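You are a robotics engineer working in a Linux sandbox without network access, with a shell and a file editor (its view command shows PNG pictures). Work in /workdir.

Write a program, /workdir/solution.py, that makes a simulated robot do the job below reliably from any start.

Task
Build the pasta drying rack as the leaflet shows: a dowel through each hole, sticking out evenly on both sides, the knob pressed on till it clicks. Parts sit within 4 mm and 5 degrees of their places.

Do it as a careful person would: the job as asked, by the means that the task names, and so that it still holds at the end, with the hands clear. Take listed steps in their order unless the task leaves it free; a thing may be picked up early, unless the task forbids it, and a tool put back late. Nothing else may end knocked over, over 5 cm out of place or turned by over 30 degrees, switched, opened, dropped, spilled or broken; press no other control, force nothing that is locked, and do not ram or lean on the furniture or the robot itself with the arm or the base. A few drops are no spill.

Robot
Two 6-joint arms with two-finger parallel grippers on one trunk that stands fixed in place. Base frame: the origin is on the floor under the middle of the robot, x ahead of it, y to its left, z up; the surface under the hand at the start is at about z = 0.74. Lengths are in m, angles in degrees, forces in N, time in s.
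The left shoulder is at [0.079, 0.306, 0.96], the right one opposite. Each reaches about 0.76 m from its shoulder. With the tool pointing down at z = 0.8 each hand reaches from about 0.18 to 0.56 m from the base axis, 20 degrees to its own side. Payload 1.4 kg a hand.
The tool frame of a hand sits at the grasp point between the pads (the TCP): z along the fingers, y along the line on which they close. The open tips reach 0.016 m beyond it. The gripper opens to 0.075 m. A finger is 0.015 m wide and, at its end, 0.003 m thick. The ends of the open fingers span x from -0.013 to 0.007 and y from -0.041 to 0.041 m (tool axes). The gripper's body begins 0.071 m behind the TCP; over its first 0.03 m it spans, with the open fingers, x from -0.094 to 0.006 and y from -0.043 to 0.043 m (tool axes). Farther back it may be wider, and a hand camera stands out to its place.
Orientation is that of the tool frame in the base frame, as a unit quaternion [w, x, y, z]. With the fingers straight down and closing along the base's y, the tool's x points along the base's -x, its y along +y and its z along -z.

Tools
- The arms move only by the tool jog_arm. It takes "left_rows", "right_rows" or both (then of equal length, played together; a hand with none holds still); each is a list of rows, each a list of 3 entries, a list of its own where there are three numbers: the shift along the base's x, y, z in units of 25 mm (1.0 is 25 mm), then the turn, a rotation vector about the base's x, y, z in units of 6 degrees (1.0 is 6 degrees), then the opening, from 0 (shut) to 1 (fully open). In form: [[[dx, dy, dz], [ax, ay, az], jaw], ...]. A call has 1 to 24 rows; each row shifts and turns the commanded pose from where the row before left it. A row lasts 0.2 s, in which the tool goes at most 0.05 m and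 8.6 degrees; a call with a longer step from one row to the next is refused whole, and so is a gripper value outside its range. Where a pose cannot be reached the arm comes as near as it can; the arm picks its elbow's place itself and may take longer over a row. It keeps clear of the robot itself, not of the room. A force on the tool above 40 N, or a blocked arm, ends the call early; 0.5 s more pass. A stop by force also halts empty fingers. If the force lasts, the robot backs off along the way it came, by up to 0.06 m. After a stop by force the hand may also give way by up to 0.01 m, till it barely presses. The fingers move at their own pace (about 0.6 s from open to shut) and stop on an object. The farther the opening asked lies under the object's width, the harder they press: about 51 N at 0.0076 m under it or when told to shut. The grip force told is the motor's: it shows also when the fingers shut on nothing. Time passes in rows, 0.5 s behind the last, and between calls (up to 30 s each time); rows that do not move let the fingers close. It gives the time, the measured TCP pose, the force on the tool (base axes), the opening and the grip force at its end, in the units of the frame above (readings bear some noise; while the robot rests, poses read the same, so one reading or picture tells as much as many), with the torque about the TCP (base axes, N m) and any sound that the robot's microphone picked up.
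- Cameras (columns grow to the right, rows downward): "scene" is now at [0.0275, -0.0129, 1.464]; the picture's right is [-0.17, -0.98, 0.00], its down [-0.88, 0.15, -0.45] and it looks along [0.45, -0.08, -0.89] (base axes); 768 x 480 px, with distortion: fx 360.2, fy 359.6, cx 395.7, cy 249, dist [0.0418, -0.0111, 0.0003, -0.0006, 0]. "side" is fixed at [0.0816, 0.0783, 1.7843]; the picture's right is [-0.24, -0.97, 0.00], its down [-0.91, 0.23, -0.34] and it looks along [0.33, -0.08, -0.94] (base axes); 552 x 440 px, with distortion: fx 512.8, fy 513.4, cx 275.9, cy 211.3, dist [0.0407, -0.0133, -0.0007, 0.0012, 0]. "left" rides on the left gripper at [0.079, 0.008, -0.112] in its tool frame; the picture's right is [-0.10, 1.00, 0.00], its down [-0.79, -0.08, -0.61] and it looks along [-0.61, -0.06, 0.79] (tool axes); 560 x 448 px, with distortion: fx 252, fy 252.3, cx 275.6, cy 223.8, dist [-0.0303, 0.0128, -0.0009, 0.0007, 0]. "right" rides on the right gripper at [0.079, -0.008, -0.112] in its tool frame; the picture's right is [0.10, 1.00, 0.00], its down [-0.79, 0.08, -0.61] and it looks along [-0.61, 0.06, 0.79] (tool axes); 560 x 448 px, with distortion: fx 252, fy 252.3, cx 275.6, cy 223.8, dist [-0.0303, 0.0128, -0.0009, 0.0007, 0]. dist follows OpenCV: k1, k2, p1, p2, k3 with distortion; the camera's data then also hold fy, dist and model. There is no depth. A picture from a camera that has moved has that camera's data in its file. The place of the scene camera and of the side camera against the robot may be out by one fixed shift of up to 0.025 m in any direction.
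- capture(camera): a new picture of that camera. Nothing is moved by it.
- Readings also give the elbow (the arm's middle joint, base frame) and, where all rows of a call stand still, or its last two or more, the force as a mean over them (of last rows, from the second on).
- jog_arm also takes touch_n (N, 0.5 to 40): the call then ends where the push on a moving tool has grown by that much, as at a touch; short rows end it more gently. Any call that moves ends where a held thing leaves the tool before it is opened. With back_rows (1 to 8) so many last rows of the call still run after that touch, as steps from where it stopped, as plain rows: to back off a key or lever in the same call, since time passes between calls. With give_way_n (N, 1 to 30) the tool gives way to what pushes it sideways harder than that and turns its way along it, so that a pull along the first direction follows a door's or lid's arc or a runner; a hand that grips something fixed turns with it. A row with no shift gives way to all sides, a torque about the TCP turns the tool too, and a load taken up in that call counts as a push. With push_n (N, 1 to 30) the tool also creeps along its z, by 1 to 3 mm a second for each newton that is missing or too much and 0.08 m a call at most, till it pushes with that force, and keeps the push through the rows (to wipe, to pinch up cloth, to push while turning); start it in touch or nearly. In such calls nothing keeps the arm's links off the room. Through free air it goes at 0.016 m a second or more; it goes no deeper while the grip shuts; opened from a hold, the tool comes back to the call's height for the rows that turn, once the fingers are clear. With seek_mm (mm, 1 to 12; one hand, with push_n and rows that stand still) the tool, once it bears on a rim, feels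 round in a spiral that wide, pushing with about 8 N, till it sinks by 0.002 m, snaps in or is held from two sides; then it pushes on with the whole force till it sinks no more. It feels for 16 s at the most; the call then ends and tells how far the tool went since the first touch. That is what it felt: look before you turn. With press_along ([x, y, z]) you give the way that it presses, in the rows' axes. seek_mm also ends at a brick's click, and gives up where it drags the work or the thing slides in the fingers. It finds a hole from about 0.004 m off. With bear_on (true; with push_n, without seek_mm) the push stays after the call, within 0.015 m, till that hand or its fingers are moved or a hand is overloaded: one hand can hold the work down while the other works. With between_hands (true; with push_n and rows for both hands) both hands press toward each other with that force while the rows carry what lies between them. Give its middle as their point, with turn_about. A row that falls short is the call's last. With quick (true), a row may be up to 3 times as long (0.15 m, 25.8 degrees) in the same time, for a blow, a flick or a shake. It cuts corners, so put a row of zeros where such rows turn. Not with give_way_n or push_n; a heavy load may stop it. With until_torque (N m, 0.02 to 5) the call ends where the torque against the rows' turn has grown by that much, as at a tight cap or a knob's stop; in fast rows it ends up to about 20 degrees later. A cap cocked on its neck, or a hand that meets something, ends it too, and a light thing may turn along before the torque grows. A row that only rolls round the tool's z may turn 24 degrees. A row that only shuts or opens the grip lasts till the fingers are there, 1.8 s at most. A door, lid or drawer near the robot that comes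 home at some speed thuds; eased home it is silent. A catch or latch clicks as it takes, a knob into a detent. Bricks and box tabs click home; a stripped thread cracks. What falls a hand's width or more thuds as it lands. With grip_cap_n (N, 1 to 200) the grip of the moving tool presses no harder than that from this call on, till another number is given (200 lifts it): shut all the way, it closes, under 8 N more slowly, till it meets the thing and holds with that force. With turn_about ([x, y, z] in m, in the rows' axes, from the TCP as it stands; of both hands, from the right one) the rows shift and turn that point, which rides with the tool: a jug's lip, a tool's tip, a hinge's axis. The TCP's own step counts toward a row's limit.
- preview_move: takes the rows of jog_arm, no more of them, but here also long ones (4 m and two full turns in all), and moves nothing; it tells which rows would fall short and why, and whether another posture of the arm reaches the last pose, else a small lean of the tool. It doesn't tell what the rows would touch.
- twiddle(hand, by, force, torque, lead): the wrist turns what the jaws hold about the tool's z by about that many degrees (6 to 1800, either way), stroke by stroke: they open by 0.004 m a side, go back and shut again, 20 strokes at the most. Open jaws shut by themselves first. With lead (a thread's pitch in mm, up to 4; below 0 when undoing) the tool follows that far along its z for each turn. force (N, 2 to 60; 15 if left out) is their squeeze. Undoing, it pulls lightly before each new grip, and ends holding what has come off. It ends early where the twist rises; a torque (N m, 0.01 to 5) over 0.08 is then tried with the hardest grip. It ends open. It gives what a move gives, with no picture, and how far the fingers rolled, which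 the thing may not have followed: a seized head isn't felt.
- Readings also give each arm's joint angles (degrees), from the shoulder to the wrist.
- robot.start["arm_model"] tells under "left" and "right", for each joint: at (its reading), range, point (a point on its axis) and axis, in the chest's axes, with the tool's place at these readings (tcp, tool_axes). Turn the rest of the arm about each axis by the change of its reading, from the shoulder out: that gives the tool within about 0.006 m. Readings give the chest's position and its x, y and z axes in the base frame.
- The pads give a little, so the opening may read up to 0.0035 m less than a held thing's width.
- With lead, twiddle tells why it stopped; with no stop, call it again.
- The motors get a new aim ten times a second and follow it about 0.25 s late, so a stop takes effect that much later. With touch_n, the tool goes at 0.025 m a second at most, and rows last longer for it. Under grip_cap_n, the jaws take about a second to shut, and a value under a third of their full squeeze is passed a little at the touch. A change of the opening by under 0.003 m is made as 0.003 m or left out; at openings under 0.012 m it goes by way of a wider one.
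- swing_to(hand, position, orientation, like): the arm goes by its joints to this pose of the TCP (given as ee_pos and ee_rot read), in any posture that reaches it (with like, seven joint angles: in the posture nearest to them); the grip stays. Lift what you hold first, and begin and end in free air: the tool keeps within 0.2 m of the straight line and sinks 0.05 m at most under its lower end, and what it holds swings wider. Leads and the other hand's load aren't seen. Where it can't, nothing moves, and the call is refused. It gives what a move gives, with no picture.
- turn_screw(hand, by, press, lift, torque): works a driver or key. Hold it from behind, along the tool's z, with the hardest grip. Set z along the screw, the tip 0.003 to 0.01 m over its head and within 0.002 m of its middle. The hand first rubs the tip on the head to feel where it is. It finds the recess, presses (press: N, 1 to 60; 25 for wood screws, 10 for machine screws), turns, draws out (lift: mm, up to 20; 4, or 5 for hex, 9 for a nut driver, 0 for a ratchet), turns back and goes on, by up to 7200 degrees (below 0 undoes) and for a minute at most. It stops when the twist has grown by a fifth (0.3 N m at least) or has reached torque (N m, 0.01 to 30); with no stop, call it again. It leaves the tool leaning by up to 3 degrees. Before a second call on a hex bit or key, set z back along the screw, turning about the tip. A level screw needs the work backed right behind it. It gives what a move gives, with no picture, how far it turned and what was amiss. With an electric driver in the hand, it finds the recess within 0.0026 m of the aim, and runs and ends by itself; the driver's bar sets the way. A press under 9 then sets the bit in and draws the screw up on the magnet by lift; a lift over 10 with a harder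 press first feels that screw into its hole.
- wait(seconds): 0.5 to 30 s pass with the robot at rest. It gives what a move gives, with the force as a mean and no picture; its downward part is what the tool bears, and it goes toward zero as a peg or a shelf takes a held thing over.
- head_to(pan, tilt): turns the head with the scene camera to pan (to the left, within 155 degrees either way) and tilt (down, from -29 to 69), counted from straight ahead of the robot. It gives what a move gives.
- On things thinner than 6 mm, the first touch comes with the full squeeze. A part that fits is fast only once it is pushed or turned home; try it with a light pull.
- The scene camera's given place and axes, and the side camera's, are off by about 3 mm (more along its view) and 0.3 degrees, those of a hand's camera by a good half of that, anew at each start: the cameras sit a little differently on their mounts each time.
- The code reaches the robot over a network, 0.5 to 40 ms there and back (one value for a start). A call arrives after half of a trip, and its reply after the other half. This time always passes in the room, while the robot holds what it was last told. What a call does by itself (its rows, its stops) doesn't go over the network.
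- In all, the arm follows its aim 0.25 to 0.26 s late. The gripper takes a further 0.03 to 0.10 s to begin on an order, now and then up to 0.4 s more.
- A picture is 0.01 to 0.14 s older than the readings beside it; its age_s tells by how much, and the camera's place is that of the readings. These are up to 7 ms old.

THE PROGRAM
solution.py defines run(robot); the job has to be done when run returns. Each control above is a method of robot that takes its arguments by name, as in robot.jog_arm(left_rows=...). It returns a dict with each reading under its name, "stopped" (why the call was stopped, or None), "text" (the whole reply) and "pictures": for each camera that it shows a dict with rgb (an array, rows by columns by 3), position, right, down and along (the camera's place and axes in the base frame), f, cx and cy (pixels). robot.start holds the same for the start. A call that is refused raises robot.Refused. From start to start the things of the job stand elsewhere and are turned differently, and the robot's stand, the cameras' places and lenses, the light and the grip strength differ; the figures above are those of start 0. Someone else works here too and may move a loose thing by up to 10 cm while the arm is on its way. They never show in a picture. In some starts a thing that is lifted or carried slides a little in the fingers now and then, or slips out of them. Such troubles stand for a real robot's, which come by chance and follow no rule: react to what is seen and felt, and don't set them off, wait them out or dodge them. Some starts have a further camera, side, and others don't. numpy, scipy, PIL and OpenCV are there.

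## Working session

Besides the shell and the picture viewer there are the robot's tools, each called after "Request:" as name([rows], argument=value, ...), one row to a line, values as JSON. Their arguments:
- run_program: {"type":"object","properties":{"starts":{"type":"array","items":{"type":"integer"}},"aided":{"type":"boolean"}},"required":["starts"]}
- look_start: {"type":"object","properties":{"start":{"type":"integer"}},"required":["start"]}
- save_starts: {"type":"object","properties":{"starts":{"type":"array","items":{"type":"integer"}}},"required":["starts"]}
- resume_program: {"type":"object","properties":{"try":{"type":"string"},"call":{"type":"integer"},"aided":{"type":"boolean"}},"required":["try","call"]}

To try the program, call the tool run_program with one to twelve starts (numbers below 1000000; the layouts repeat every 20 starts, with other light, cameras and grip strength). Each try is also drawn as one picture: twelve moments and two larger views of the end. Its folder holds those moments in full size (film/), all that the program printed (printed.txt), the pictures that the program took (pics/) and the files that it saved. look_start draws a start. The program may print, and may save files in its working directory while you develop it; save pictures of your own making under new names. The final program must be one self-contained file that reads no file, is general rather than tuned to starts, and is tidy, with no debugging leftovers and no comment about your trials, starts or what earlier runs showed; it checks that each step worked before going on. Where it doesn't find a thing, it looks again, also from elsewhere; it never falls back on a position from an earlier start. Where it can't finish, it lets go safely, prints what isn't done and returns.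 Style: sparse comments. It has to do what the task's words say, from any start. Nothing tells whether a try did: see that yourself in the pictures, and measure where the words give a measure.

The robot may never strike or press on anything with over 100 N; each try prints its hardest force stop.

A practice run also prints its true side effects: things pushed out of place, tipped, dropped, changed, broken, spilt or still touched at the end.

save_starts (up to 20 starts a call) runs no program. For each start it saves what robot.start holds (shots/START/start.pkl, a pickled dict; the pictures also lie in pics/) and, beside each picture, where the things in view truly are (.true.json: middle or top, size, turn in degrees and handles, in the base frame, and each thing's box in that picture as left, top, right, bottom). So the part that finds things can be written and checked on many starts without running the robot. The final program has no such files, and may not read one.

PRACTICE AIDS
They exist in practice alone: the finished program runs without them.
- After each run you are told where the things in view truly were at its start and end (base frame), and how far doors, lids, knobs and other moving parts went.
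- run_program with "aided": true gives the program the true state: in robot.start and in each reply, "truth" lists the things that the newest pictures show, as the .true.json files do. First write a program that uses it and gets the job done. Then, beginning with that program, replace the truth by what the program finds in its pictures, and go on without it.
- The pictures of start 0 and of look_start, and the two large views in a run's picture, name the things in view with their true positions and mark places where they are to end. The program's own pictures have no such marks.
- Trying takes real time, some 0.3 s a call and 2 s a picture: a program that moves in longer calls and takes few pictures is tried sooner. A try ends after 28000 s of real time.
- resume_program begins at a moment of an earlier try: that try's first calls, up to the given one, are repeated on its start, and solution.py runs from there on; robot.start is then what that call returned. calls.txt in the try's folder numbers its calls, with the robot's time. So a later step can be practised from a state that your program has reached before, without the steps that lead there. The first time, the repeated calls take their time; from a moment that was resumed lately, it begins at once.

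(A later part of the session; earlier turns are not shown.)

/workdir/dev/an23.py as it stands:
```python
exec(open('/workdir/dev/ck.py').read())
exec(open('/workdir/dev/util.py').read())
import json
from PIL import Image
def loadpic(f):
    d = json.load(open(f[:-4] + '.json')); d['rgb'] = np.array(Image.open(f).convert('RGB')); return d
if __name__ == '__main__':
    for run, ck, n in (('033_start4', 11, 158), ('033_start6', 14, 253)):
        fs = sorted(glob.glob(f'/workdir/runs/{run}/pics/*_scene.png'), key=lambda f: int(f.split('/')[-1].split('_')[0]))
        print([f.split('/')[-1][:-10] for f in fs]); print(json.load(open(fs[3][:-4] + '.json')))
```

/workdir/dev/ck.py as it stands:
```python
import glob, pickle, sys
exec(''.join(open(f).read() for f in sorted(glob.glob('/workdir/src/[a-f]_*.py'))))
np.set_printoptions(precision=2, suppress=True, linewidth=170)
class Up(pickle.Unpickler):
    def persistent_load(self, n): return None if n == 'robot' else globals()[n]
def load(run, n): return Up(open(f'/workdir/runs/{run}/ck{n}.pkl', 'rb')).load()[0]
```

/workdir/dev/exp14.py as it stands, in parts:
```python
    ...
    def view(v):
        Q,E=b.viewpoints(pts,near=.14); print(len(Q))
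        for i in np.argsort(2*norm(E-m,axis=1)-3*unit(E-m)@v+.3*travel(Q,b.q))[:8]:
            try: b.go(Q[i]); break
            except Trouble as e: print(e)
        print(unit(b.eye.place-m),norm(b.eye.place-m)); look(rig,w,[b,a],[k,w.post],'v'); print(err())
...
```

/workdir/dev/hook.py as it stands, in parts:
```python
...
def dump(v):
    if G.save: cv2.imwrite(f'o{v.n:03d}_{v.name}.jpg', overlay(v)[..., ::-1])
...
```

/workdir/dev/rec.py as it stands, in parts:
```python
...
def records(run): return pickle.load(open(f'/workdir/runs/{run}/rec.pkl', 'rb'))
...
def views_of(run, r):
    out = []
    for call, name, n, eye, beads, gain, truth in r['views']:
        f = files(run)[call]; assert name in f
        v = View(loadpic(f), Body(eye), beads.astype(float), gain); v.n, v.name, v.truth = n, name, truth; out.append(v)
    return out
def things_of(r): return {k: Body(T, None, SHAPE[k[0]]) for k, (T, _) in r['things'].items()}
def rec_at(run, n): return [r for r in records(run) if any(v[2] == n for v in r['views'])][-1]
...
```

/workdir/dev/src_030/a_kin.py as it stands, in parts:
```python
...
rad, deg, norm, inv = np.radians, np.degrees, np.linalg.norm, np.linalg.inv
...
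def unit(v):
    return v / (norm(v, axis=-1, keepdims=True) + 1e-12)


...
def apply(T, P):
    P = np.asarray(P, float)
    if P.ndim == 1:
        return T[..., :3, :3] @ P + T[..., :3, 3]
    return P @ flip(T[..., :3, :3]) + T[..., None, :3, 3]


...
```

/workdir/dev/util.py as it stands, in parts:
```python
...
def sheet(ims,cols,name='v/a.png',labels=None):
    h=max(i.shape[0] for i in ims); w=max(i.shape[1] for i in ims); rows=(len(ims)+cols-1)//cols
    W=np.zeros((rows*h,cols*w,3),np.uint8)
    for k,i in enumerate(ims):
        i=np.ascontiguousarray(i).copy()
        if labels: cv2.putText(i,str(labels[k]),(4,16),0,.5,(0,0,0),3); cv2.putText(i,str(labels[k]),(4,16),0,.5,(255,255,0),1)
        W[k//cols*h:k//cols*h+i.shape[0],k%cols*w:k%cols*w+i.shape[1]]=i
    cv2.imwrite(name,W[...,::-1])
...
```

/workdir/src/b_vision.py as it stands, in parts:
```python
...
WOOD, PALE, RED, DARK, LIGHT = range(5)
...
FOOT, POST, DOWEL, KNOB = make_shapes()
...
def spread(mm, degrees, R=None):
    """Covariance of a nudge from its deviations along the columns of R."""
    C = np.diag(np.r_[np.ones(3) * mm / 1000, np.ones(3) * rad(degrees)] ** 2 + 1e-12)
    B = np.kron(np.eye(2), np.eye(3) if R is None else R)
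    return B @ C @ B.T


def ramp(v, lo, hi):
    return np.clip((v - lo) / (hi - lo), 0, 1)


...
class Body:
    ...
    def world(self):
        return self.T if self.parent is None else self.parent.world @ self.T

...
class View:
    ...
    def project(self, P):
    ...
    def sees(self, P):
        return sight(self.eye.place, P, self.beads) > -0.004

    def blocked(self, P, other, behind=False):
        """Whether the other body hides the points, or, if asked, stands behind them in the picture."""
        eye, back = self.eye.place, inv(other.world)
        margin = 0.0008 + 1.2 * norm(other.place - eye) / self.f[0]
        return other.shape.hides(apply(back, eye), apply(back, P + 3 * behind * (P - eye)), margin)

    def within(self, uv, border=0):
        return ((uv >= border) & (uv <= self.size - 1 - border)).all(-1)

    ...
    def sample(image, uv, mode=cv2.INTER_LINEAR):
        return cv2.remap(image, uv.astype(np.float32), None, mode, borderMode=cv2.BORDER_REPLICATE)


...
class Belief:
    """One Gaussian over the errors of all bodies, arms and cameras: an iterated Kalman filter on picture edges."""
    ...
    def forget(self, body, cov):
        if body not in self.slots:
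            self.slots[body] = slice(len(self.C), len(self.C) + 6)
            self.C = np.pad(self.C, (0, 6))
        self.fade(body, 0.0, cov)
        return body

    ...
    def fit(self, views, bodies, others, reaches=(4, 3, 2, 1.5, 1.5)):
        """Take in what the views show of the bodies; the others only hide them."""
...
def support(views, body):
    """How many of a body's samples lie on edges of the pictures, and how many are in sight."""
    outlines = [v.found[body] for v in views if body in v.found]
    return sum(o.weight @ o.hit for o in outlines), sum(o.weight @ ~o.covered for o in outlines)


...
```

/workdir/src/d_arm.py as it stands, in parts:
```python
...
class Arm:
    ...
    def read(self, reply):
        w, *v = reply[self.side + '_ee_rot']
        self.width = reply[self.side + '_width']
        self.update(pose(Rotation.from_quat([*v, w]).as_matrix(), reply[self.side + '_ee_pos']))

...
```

```bash
cd /workdir; cat >> dev/rec.py <<'E'
def overlay(v, scale=1.5):
    im = cv2.resize(np.clip(v.rgb, 0, 255).astype(np.uint8), None, fx=scale, fy=scale, interpolation=cv2.INTER_CUBIC)
    for b, o in v.found.items():
        uv = v.project(apply(b.world, o.points))
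        for u, h, c in zip(uv, o.hit, o.covered):
            x, y = np.round((u + .5) * scale - .5).astype(int); im[max(y, 0):y + 2, max(x, 0):x + 2] = (0, 255, 0) if h else (0, 120, 255) if c else (255, 0, 255)
    return im
def refit(vs, th, keys, mm=0.3, dg=0.1):
    B = Belief()
    for k in keys: B.forget(th[k], spread(mm, dg))
    B.fit(vs, [th[k] for k in keys], list(th.values()))
    return {k: np.round(support(vs, th[k])).tolist() for k in keys}
E
cat > dev/an28.py <<'E'
exec(open('/workdir/dev/rec.py').read())
ims = []
for a in sys.argv[1:]:
    run, n, keys = a.split(':'); r = rec_at(run, int(n)); v = [v for v in views_of(run, r) if v.n == int(n)][0]; th = things_of(r)
    print(a, refit([v], th, keys.split(','))); ims.append(overlay(v, 1.3))
sheet(ims, 3, '/workdir/v/a.png', sys.argv[1:])
E
python dev/an28.py 035_start5:308:p,f 035_start5:344:p,f 035_start6:327:p,f
```

```text
035_start5:308:p,f {'p': [53.0, 61.0], 'f': [12.0, 12.0]}
035_start5:344:p,f {'p': [20.0, 20.0], 'f': [40.0, 41.0]}
035_start6:327:p,f {'p': [20.0, 22.0], 'f': [43.0, 45.0]}
```

View /workdir/v/a.png

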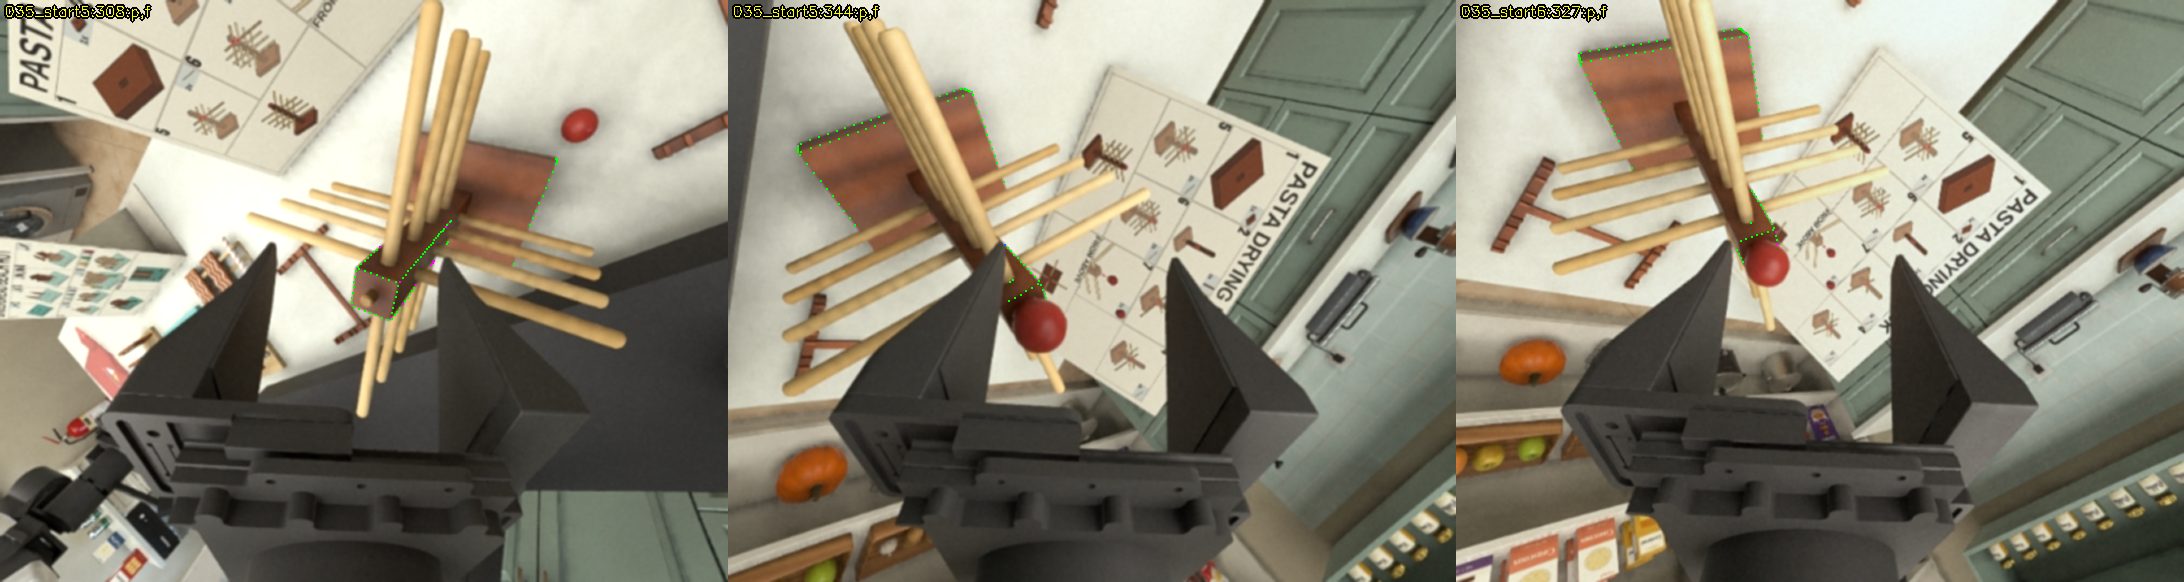

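```bash
cd /workdir; cat > dev/an29.py <<'E'
# features along the spine of every long body in every recorded view
exec(open('/workdir/dev/rec.py').read())
def feats(view, body, others):
    axis, start, end, radius, colour = body.shape.spine
    s = np.arange(start - 0.12, end + 0.12, 0.001)
    P, axis = apply(body.world, np.outer(s, axis)), body.world[:3, :3] @ axis
    ray = P - view.eye.place; px = norm(ray, axis=1)[:, None] / view.f[0]
    side = unit(np.cross(ray, axis))
    half = radius * (1 if colour == PALE else abs(side @ body.world[:3, :2]).sum(1)[:, None])
    across = half * np.array([-1, -0.55, 0, 0.55, 1]) + px * [-2, 0, 0, 0, 2]
    uv = view.project(P[:, None] + side[:, None] * across[..., None])
    kinds, log = view.sample(view.kinds, uv), view.sample(view.log, uv)
    ok = view.within(uv, 2).all(1) & (ray @ view.eye.world[:3, 2] > 0.03) & view.sees(P)
    for other in others:
        if other is not body: ok &= ~view.blocked(P, other, other.shape is body.shape or colour == WOOD and other.shape is FOOT)
    pixels = norm(np.gradient(uv[:, 2], axis=0), axis=1)
    cap = radius * abs(ray @ axis) / norm(np.cross(ray, axis), axis=1)
    return dict(s=s, kinds=kinds.astype(np.float16), log=log.astype(np.float16), ok=ok, pixels=pixels.astype(np.float16), cap=cap.astype(np.float32), width=(half / px)[:, 0].astype(np.float16))
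out = []
for run in sys.argv[1:]:
    for r in records(run):
        ks = [k for k in r['bodies'] if k in r['things'] and k[0] in 'dp' and r['things'][k][1] != 'f']
        if not ks: continue
        vs, th = views_of(run, r), things_of(r)
        for k in ks:
            F = [feats(v, th[k], th.values()) for v in vs]
            if any(f['ok'].sum() > 20 for f in F): out.append((run, [v.n for v in vs], [v.name for v in vs], k, r['things'][k][1], r['where'], F))
pickle.dump(out, open('/workdir/dev/an29.pkl', 'wb')); print(len(out))
E
python dev/an29.py 035_start1 035_start3 035_start5 035_start6 035_start7 035_start8; ls -la dev/an29.pkl
cat > dev/an30.py <<'E'
exec(open('/workdir/dev/ck.py').read())
from collections import Counter
D = pickle.load(open('/workdir/dev/an29.pkl', 'rb'))
shifts = np.arange(-60, 61)[:, None] / 1000
def curve(F, k, off, ev):
    _, start, end, radius, colour = (POST if k == 'p' else DOWEL).spine; score = np.zeros(len(shifts)); seen = np.zeros(len(shifts))
    for f in F:
        e = ev(f['kinds'].astype(np.float32), f['log'].astype(np.float32), colour) * f['ok']; w = np.minimum(f['pixels'].astype(np.float32), 1.2)
        M = (f['s'] > start + off + shifts - 0.7 * f['cap']) & (f['s'] < end + off + shifts + 0.7 * f['cap'])
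        score += M @ (e * w); seen += (M ^ M[60]) @ (f['ok'] * w)
    return score - score[60], seen
def old(kinds, log, colour):
    bar = ramp(norm(log[:, ::4] - log[:, 1:4].mean(1)[:, None], axis=2).min(1), 0.06, 0.2)
    return (kinds[:, 1:4, colour].mean(1) + bar - 1) * (1 - kinds[:, 1:4, DARK].max(1))
def new(kinds, log, colour):
    own = kinds[..., colour]; inside = own[:, 1:4].mean(1)
    rim = ramp(norm(log[:, ::4] - log[:, 1:4:2], axis=2), 0.08, 0.25) * (1 - 0.7 * own[:, ::4])
    return (own[:, 1:4].min(1) * rim.prod(1) ** .5 - (1 - own[:, 1:4].max(1))) * (1 - kinds[:, 1:4, DARK].max(1))
def new2(kinds, log, colour):
    own = kinds[..., colour]
    return (own[:, 1:4].min(1) * (1 - own[:, ::4].max(1)) - (1 - own[:, 1:4].max(1))) * (1 - kinds[:, 1:4, DARK].max(1))
def decide(score, seen, dens, least):
    gain = score - dens * seen - 60 * abs(shifts[:, 0])
    k = gain.argmax()
    return shifts[k, 0] if gain[k] > least else 0
def kind(d): return ('post' if d[3] == 'p' else 'dowel') + ':' + ('lying' if d[4] is None else 'rack' if d[4] == 'p' else 'slide' if 'slide' in d[5] else 'held')
for name, ev in (('old', old), ('new', new), ('new2', new2)):
    C = {off: [curve(d[6], d[3], off, ev) for d in D] for off in (0, -0.015, 0.015)}
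    for dens, least in ((0.2, 2), (0.4, 2), (0.55, 2), (0.4, 4)):
        n, fp, tp, wrong = Counter(), Counter(), Counter(), Counter(); lst = []
        for i, d in enumerate(D):
            c = kind(d); n[c] += 1; x = decide(*C[0][i], dens, least)
            if x: fp[c] += 1; lst.append(f'{d[0][-1]}:{d[1][0]}{d[2][0][0]}:{d[3]}:{x*1e3:.0f}')
            for off in (-0.015, 0.015):
                x = decide(*C[off][i], dens, least); tp[c] += 0.5 * (abs(x + off) < 0.005); wrong[c] += 0.5 * (x != 0 and abs(x + off) > 0.014)
        print(name, dens, least, ' | '.join(f'{c} {n[c]}: fp {fp[c]} tp {tp[c]/n[c]:.2f} w {wrong[c]:.0f}' for c in sorted(n)))
        if name != 'old' and (dens, least) == (0.4, 2): print('    ', *lst)
E
python dev/an30.py
```

```text
2252
-rw-r--r-- 1 agent agent 123682446 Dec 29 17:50 dev/an29.pkl
old 0.2 2 dowel:held 470: fp 21 tp 0.60 w 4 | dowel:lying 366: fp 0 tp 0.77 w 0 | dowel:rack 941: fp 24 tp 0.87 w 6 | dowel:slide 355: fp 23 tp 0.61 w 11 | post:held 54: fp 1 tp 0.11 w 0 | post:lying 66: fp 0 tp 0.70 w 0
old 0.4 2 dowel:held 470: fp 11 tp 0.51 w 2 | dowel:lying 366: fp 0 tp 0.72 w 0 | dowel:rack 941: fp 12 tp 0.62 w 1 | dowel:slide 355: fp 8 tp 0.46 w 4 | post:held 54: fp 0 tp 0.06 w 0 | post:lying 66: fp 0 tp 0.61 w 0
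old 0.55 2 dowel:held 470: fp 4 tp 0.35 w 0 | dowel:lying 366: fp 0 tp 0.70 w 0 | dowel:rack 941: fp 5 tp 0.47 w 0 | dowel:slide 355: fp 3 tp 0.35 w 2 | post:held 54: fp 0 tp 0.05 w 0 | post:lying 66: fp 0 tp 0.48 w 0
old 0.4 4 dowel:held 470: fp 4 tp 0.30 w 1 | dowel:lying 366: fp 0 tp 0.68 w 0 | dowel:rack 941: fp 5 tp 0.54 w 0 | dowel:slide 355: fp 4 tp 0.37 w 4 | post:held 54: fp 0 tp 0.03 w 0 | post:lying 66: fp 0 tp 0.53 w 0
new 0.2 2 dowel:held 470: fp 37 tp 0.51 w 40 | dowel:lying 366: fp 1 tp 0.77 w 0 | dowel:rack 941: fp 13 tp 0.83 w 0 | dowel:slide 355: fp 6 tp 0.57 w 1 | post:held 54: fp 0 tp 0.09 w 0 | post:lying 66: fp 0 tp 0.83 w 0
new 0.4 2 dowel:held 470: fp 21 tp 0.40 w 26 | dowel:lying 366: fp 1 tp 0.72 w 0 | dowel:rack 941: fp 5 tp 0.69 w 0 | dowel:slide 355: fp 4 tp 0.43 w 0 | post:held 54: fp 0 tp 0.08 w 0 | post:lying 66: fp 0 tp 0.80 w 0
     1:172l:d1:39 3:62r:d1:35 3:104r:d2:30 3:150r:d3:38 3:160r:d3:36 3:195r:d5:8 3:197l:d5:4 3:203r:d4:37 5:2l:d7:9 5:63r:d0:32 5:88l:d7:26 5:90r:d7:-10 5:91r:d7:-12 5:92r:d7:-11 5:93r:d7:-11 5:94r:d7:-11 5:96r:d7:-9 5:97r:d7:-10 5:98r:d7:-10 5:99r:d7:-10 5:190r:d5:8 7:124r:d2:34 8:41l:d0:39 8:99l:d7:43 8:114r:d7:3 8:120r:d5:40 8:141l:d2:40 8:155r:d2:5 8:163r:d4:37 8:191l:d3:42 8:215r:d6:40
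new 0.55 2 dowel:held 470: fp 5 tp 0.27 w 12 | dowel:lying 366: fp 0 tp 0.68 w 0 | dowel:rack 941: fp 1 tp 0.57 w 0 | dowel:slide 355: fp 0 tp 0.35 w 0 | post:held 54: fp 0 tp 0.07 w 0 | post:lying 66: fp 0 tp 0.73 w 0
new 0.4 4 dowel:held 470: fp 6 tp 0.24 w 10 | dowel:lying 366: fp 0 tp 0.64 w 0 | dowel:rack 941: fp 1 tp 0.63 w 0 | dowel:slide 355: fp 1 tp 0.35 w 0 | post:held 54: fp 0 tp 0.04 w 0 | post:lying 66: fp 0 tp 0.72 w 0
new2 0.2 2 dowel:held 470: fp 39 tp 0.44 w 40 | dowel:lying 366: fp 1 tp 0.76 w 0 | dowel:rack 941: fp 15 tp 0.81 w 0 | dowel:slide 355: fp 4 tp 0.50 w 0 | post:held 54: fp 0 tp 0.10 w 0 | post:lying 66: fp 0 tp 0.83 w 0
new2 0.4 2 dowel:held 470: fp 22 tp 0.36 w 27 | dowel:lying 366: fp 1 tp 0.72 w 0 | dowel:rack 941: fp 4 tp 0.63 w 0 | dowel:slide 355: fp 4 tp 0.40 w 0 | post:held 54: fp 0 tp 0.08 w 0 | post:lying 66: fp 0 tp 0.80 w 0
     1:172l:d1:39 3:62r:d1:36 3:104r:d2:31 3:150r:d3:38 3:160r:d3:36 3:195r:d5:8 3:203r:d4:37 5:2l:d7:9 5:63r:d0:32 5:88l:d7:-10 5:90r:d7:-10 5:91r:d7:-12 5:92r:d7:-11 5:93r:d7:-11 5:94r:d7:-11 5:96r:d7:-9 5:97r:d7:-10 5:98r:d7:-10 5:99r:d7:-10 5:190r:d5:8 6:136l:d7:34 6:153r:d7:7 7:124r:d2:34 8:41l:d0:39 8:99l:d7:43 8:114r:d7:3 8:120r:d5:40 8:141l:d2:40 8:163r:d4:37 8:191l:d3:42 8:215r:d6:40
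new2 0.55 2 dowel:held 470: fp 5 tp 0.25 w 12 | dowel:lying 366: fp 0 tp 0.68 w 0 | dowel:rack 941: fp 1 tp 0.48 w 0 | dowel:slide 355: fp 0 tp 0.31 w 0 | post:held 54: fp 0 tp 0.07 w 0 | post:lying 66: fp 0 tp 0.73 w 0
new2 0.4 4 dowel:held 470: fp 6 tp 0.22 w 10 | dowel:lying 366: fp 0 tp 0.65 w 0 | dowel:rack 941: fp 1 tp 0.55 w 0 | dowel:slide 355: fp 1 tp 0.32 w 0 | post:held 54: fp 0 tp 0.04 w 0 | post:lying 66: fp 0 tp 0.72 w 0/workdir/dev/an29.py:18: RuntimeWarning: overflow encountered in cast
  return dict(s=s, kinds=kinds.astype(np.float16), log=log.astype(np.float16), ok=ok, pixels=pixels.astype(np.float16), cap=cap.astype(np.float32), width=(half / px)[:, 0].astype(np.float16))
```

```bash
cd /workdir; python dev/an28.py 035_start1:172:d1 035_start3:62:d1 035_start8:41:d0 035_start5:91:d7 035_start3:195:d5 035_start5:2:d7
```

```text
035_start1:172:d1 {'d1': [32.0, 35.0]}
035_start3:62:d1 {'d1': [31.0, 34.0]}
035_start8:41:d0 {'d0': [35.0, 36.0]}
035_start5:91:d7 {'d7': [29.0, 40.0]}
035_start3:195:d5 {'d5': [38.0, 40.0]}
035_start5:2:d7 {'d7': [35.0, 46.0]}
```

View /workdir/v/a.png

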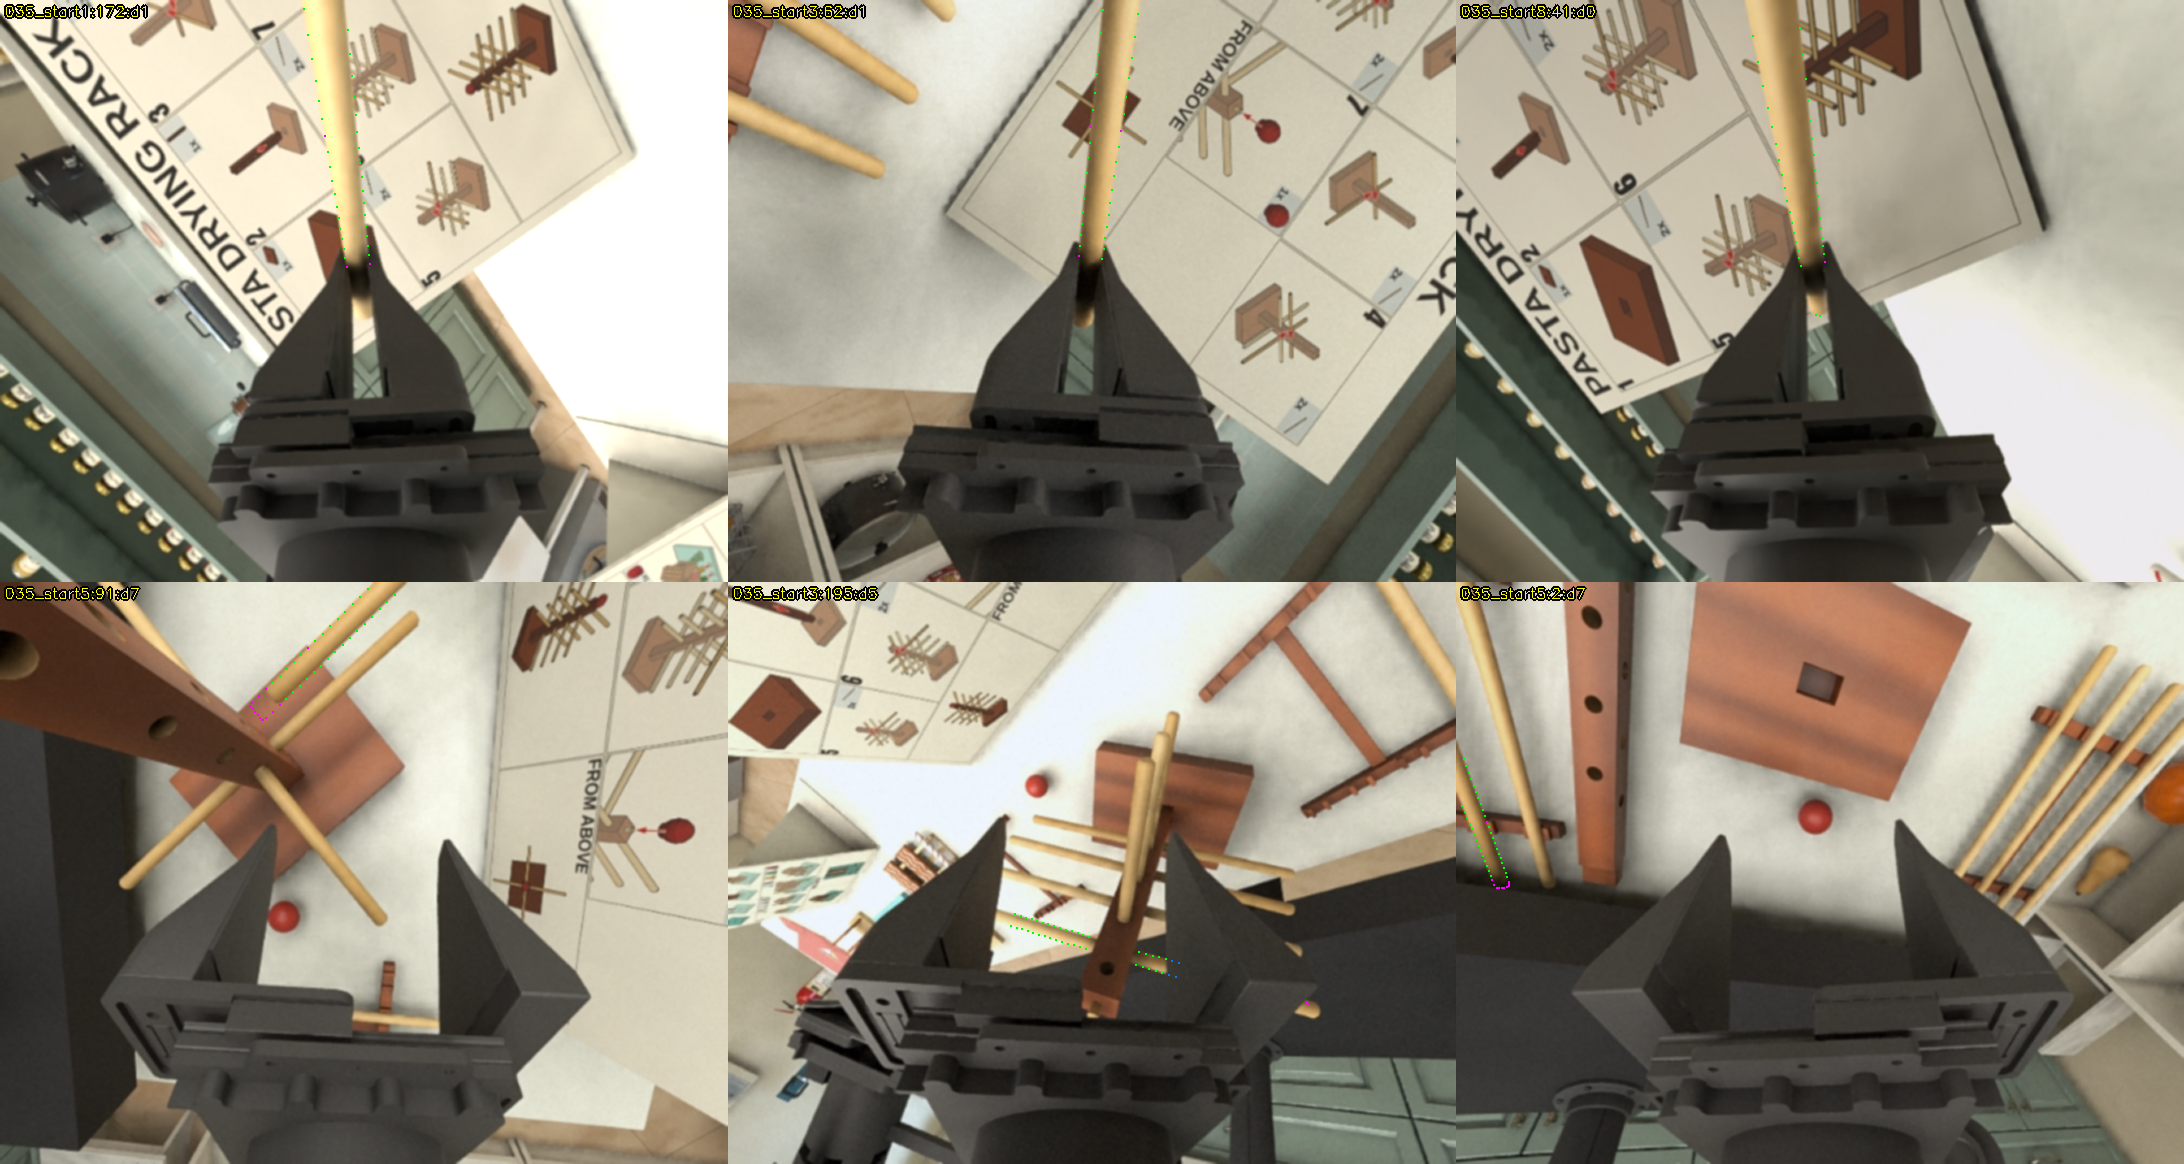

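```bash
cd /workdir; sed -i 's/& view.sees(P)$/\& (sight(view.eye.place, P, view.beads) > 0.003)/' dev/an29.py; python dev/an29.py 035_start1 035_start3 035_start5 035_start6 035_start7 035_start8 2>/dev/null
python - <<'E'
s = open('/workdir/dev/an30.py').read()
s = s.replace("(('old', old), ('new', new), ('new2', new2))", "(('new', new),)").replace("((0.2, 2), (0.4, 2), (0.55, 2), (0.4, 4))", "((0.2, 2), (0.3, 2), (0.3, 3), (0.4, 2))").replace("== (0.4, 2)", "== (0.2, 2)")
open('/workdir/dev/an30.py', 'w').write(s)
E
python dev/an30.py
```

```text
2250
new 0.2 2 dowel:held 470: fp 6 tp 0.49 w 0 | dowel:lying 364: fp 1 tp 0.72 w 0 | dowel:rack 941: fp 13 tp 0.83 w 0 | dowel:slide 355: fp 5 tp 0.54 w 0 | post:held 54: fp 0 tp 0.09 w 0 | post:lying 66: fp 0 tp 0.80 w 0
     3:195r:d5:7 3:197l:d5:5 3:198r:d5:2 3:294r:d5:-2 5:2l:d7:10 5:88l:d7:-10 5:90r:d7:-10 5:91r:d7:-12 5:92r:d7:-12 5:93r:d7:-12 5:94r:d7:-11 5:96r:d7:-9 5:97r:d7:-11 5:98r:d7:-11 5:99r:d7:-11 5:190r:d5:8 5:234l:d2:-6 5:294r:d2:-3 6:153r:d7:7 6:155l:d7:5 7:95l:d1:-5 8:114r:d7:3 8:155r:d2:5 8:207r:d3:6 8:228l:d6:7
new 0.3 2 dowel:held 470: fp 6 tp 0.45 w 0 | dowel:lying 364: fp 1 tp 0.69 w 0 | dowel:rack 941: fp 12 tp 0.77 w 0 | dowel:slide 355: fp 4 tp 0.50 w 0 | post:held 54: fp 0 tp 0.09 w 0 | post:lying 66: fp 0 tp 0.79 w 0
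new 0.3 3 dowel:held 470: fp 6 tp 0.39 w 0 | dowel:lying 364: fp 1 tp 0.67 w 0 | dowel:rack 941: fp 3 tp 0.74 w 0 | dowel:slide 355: fp 4 tp 0.46 w 0 | post:held 54: fp 0 tp 0.08 w 0 | post:lying 66: fp 0 tp 0.79 w 0
new 0.4 2 dowel:held 470: fp 6 tp 0.40 w 0 | dowel:lying 364: fp 1 tp 0.67 w 0 | dowel:rack 941: fp 5 tp 0.69 w 0 | dowel:slide 355: fp 4 tp 0.43 w 0 | post:held 54: fp 0 tp 0.08 w 0 | post:lying 66: fp 0 tp 0.78 w 0
```

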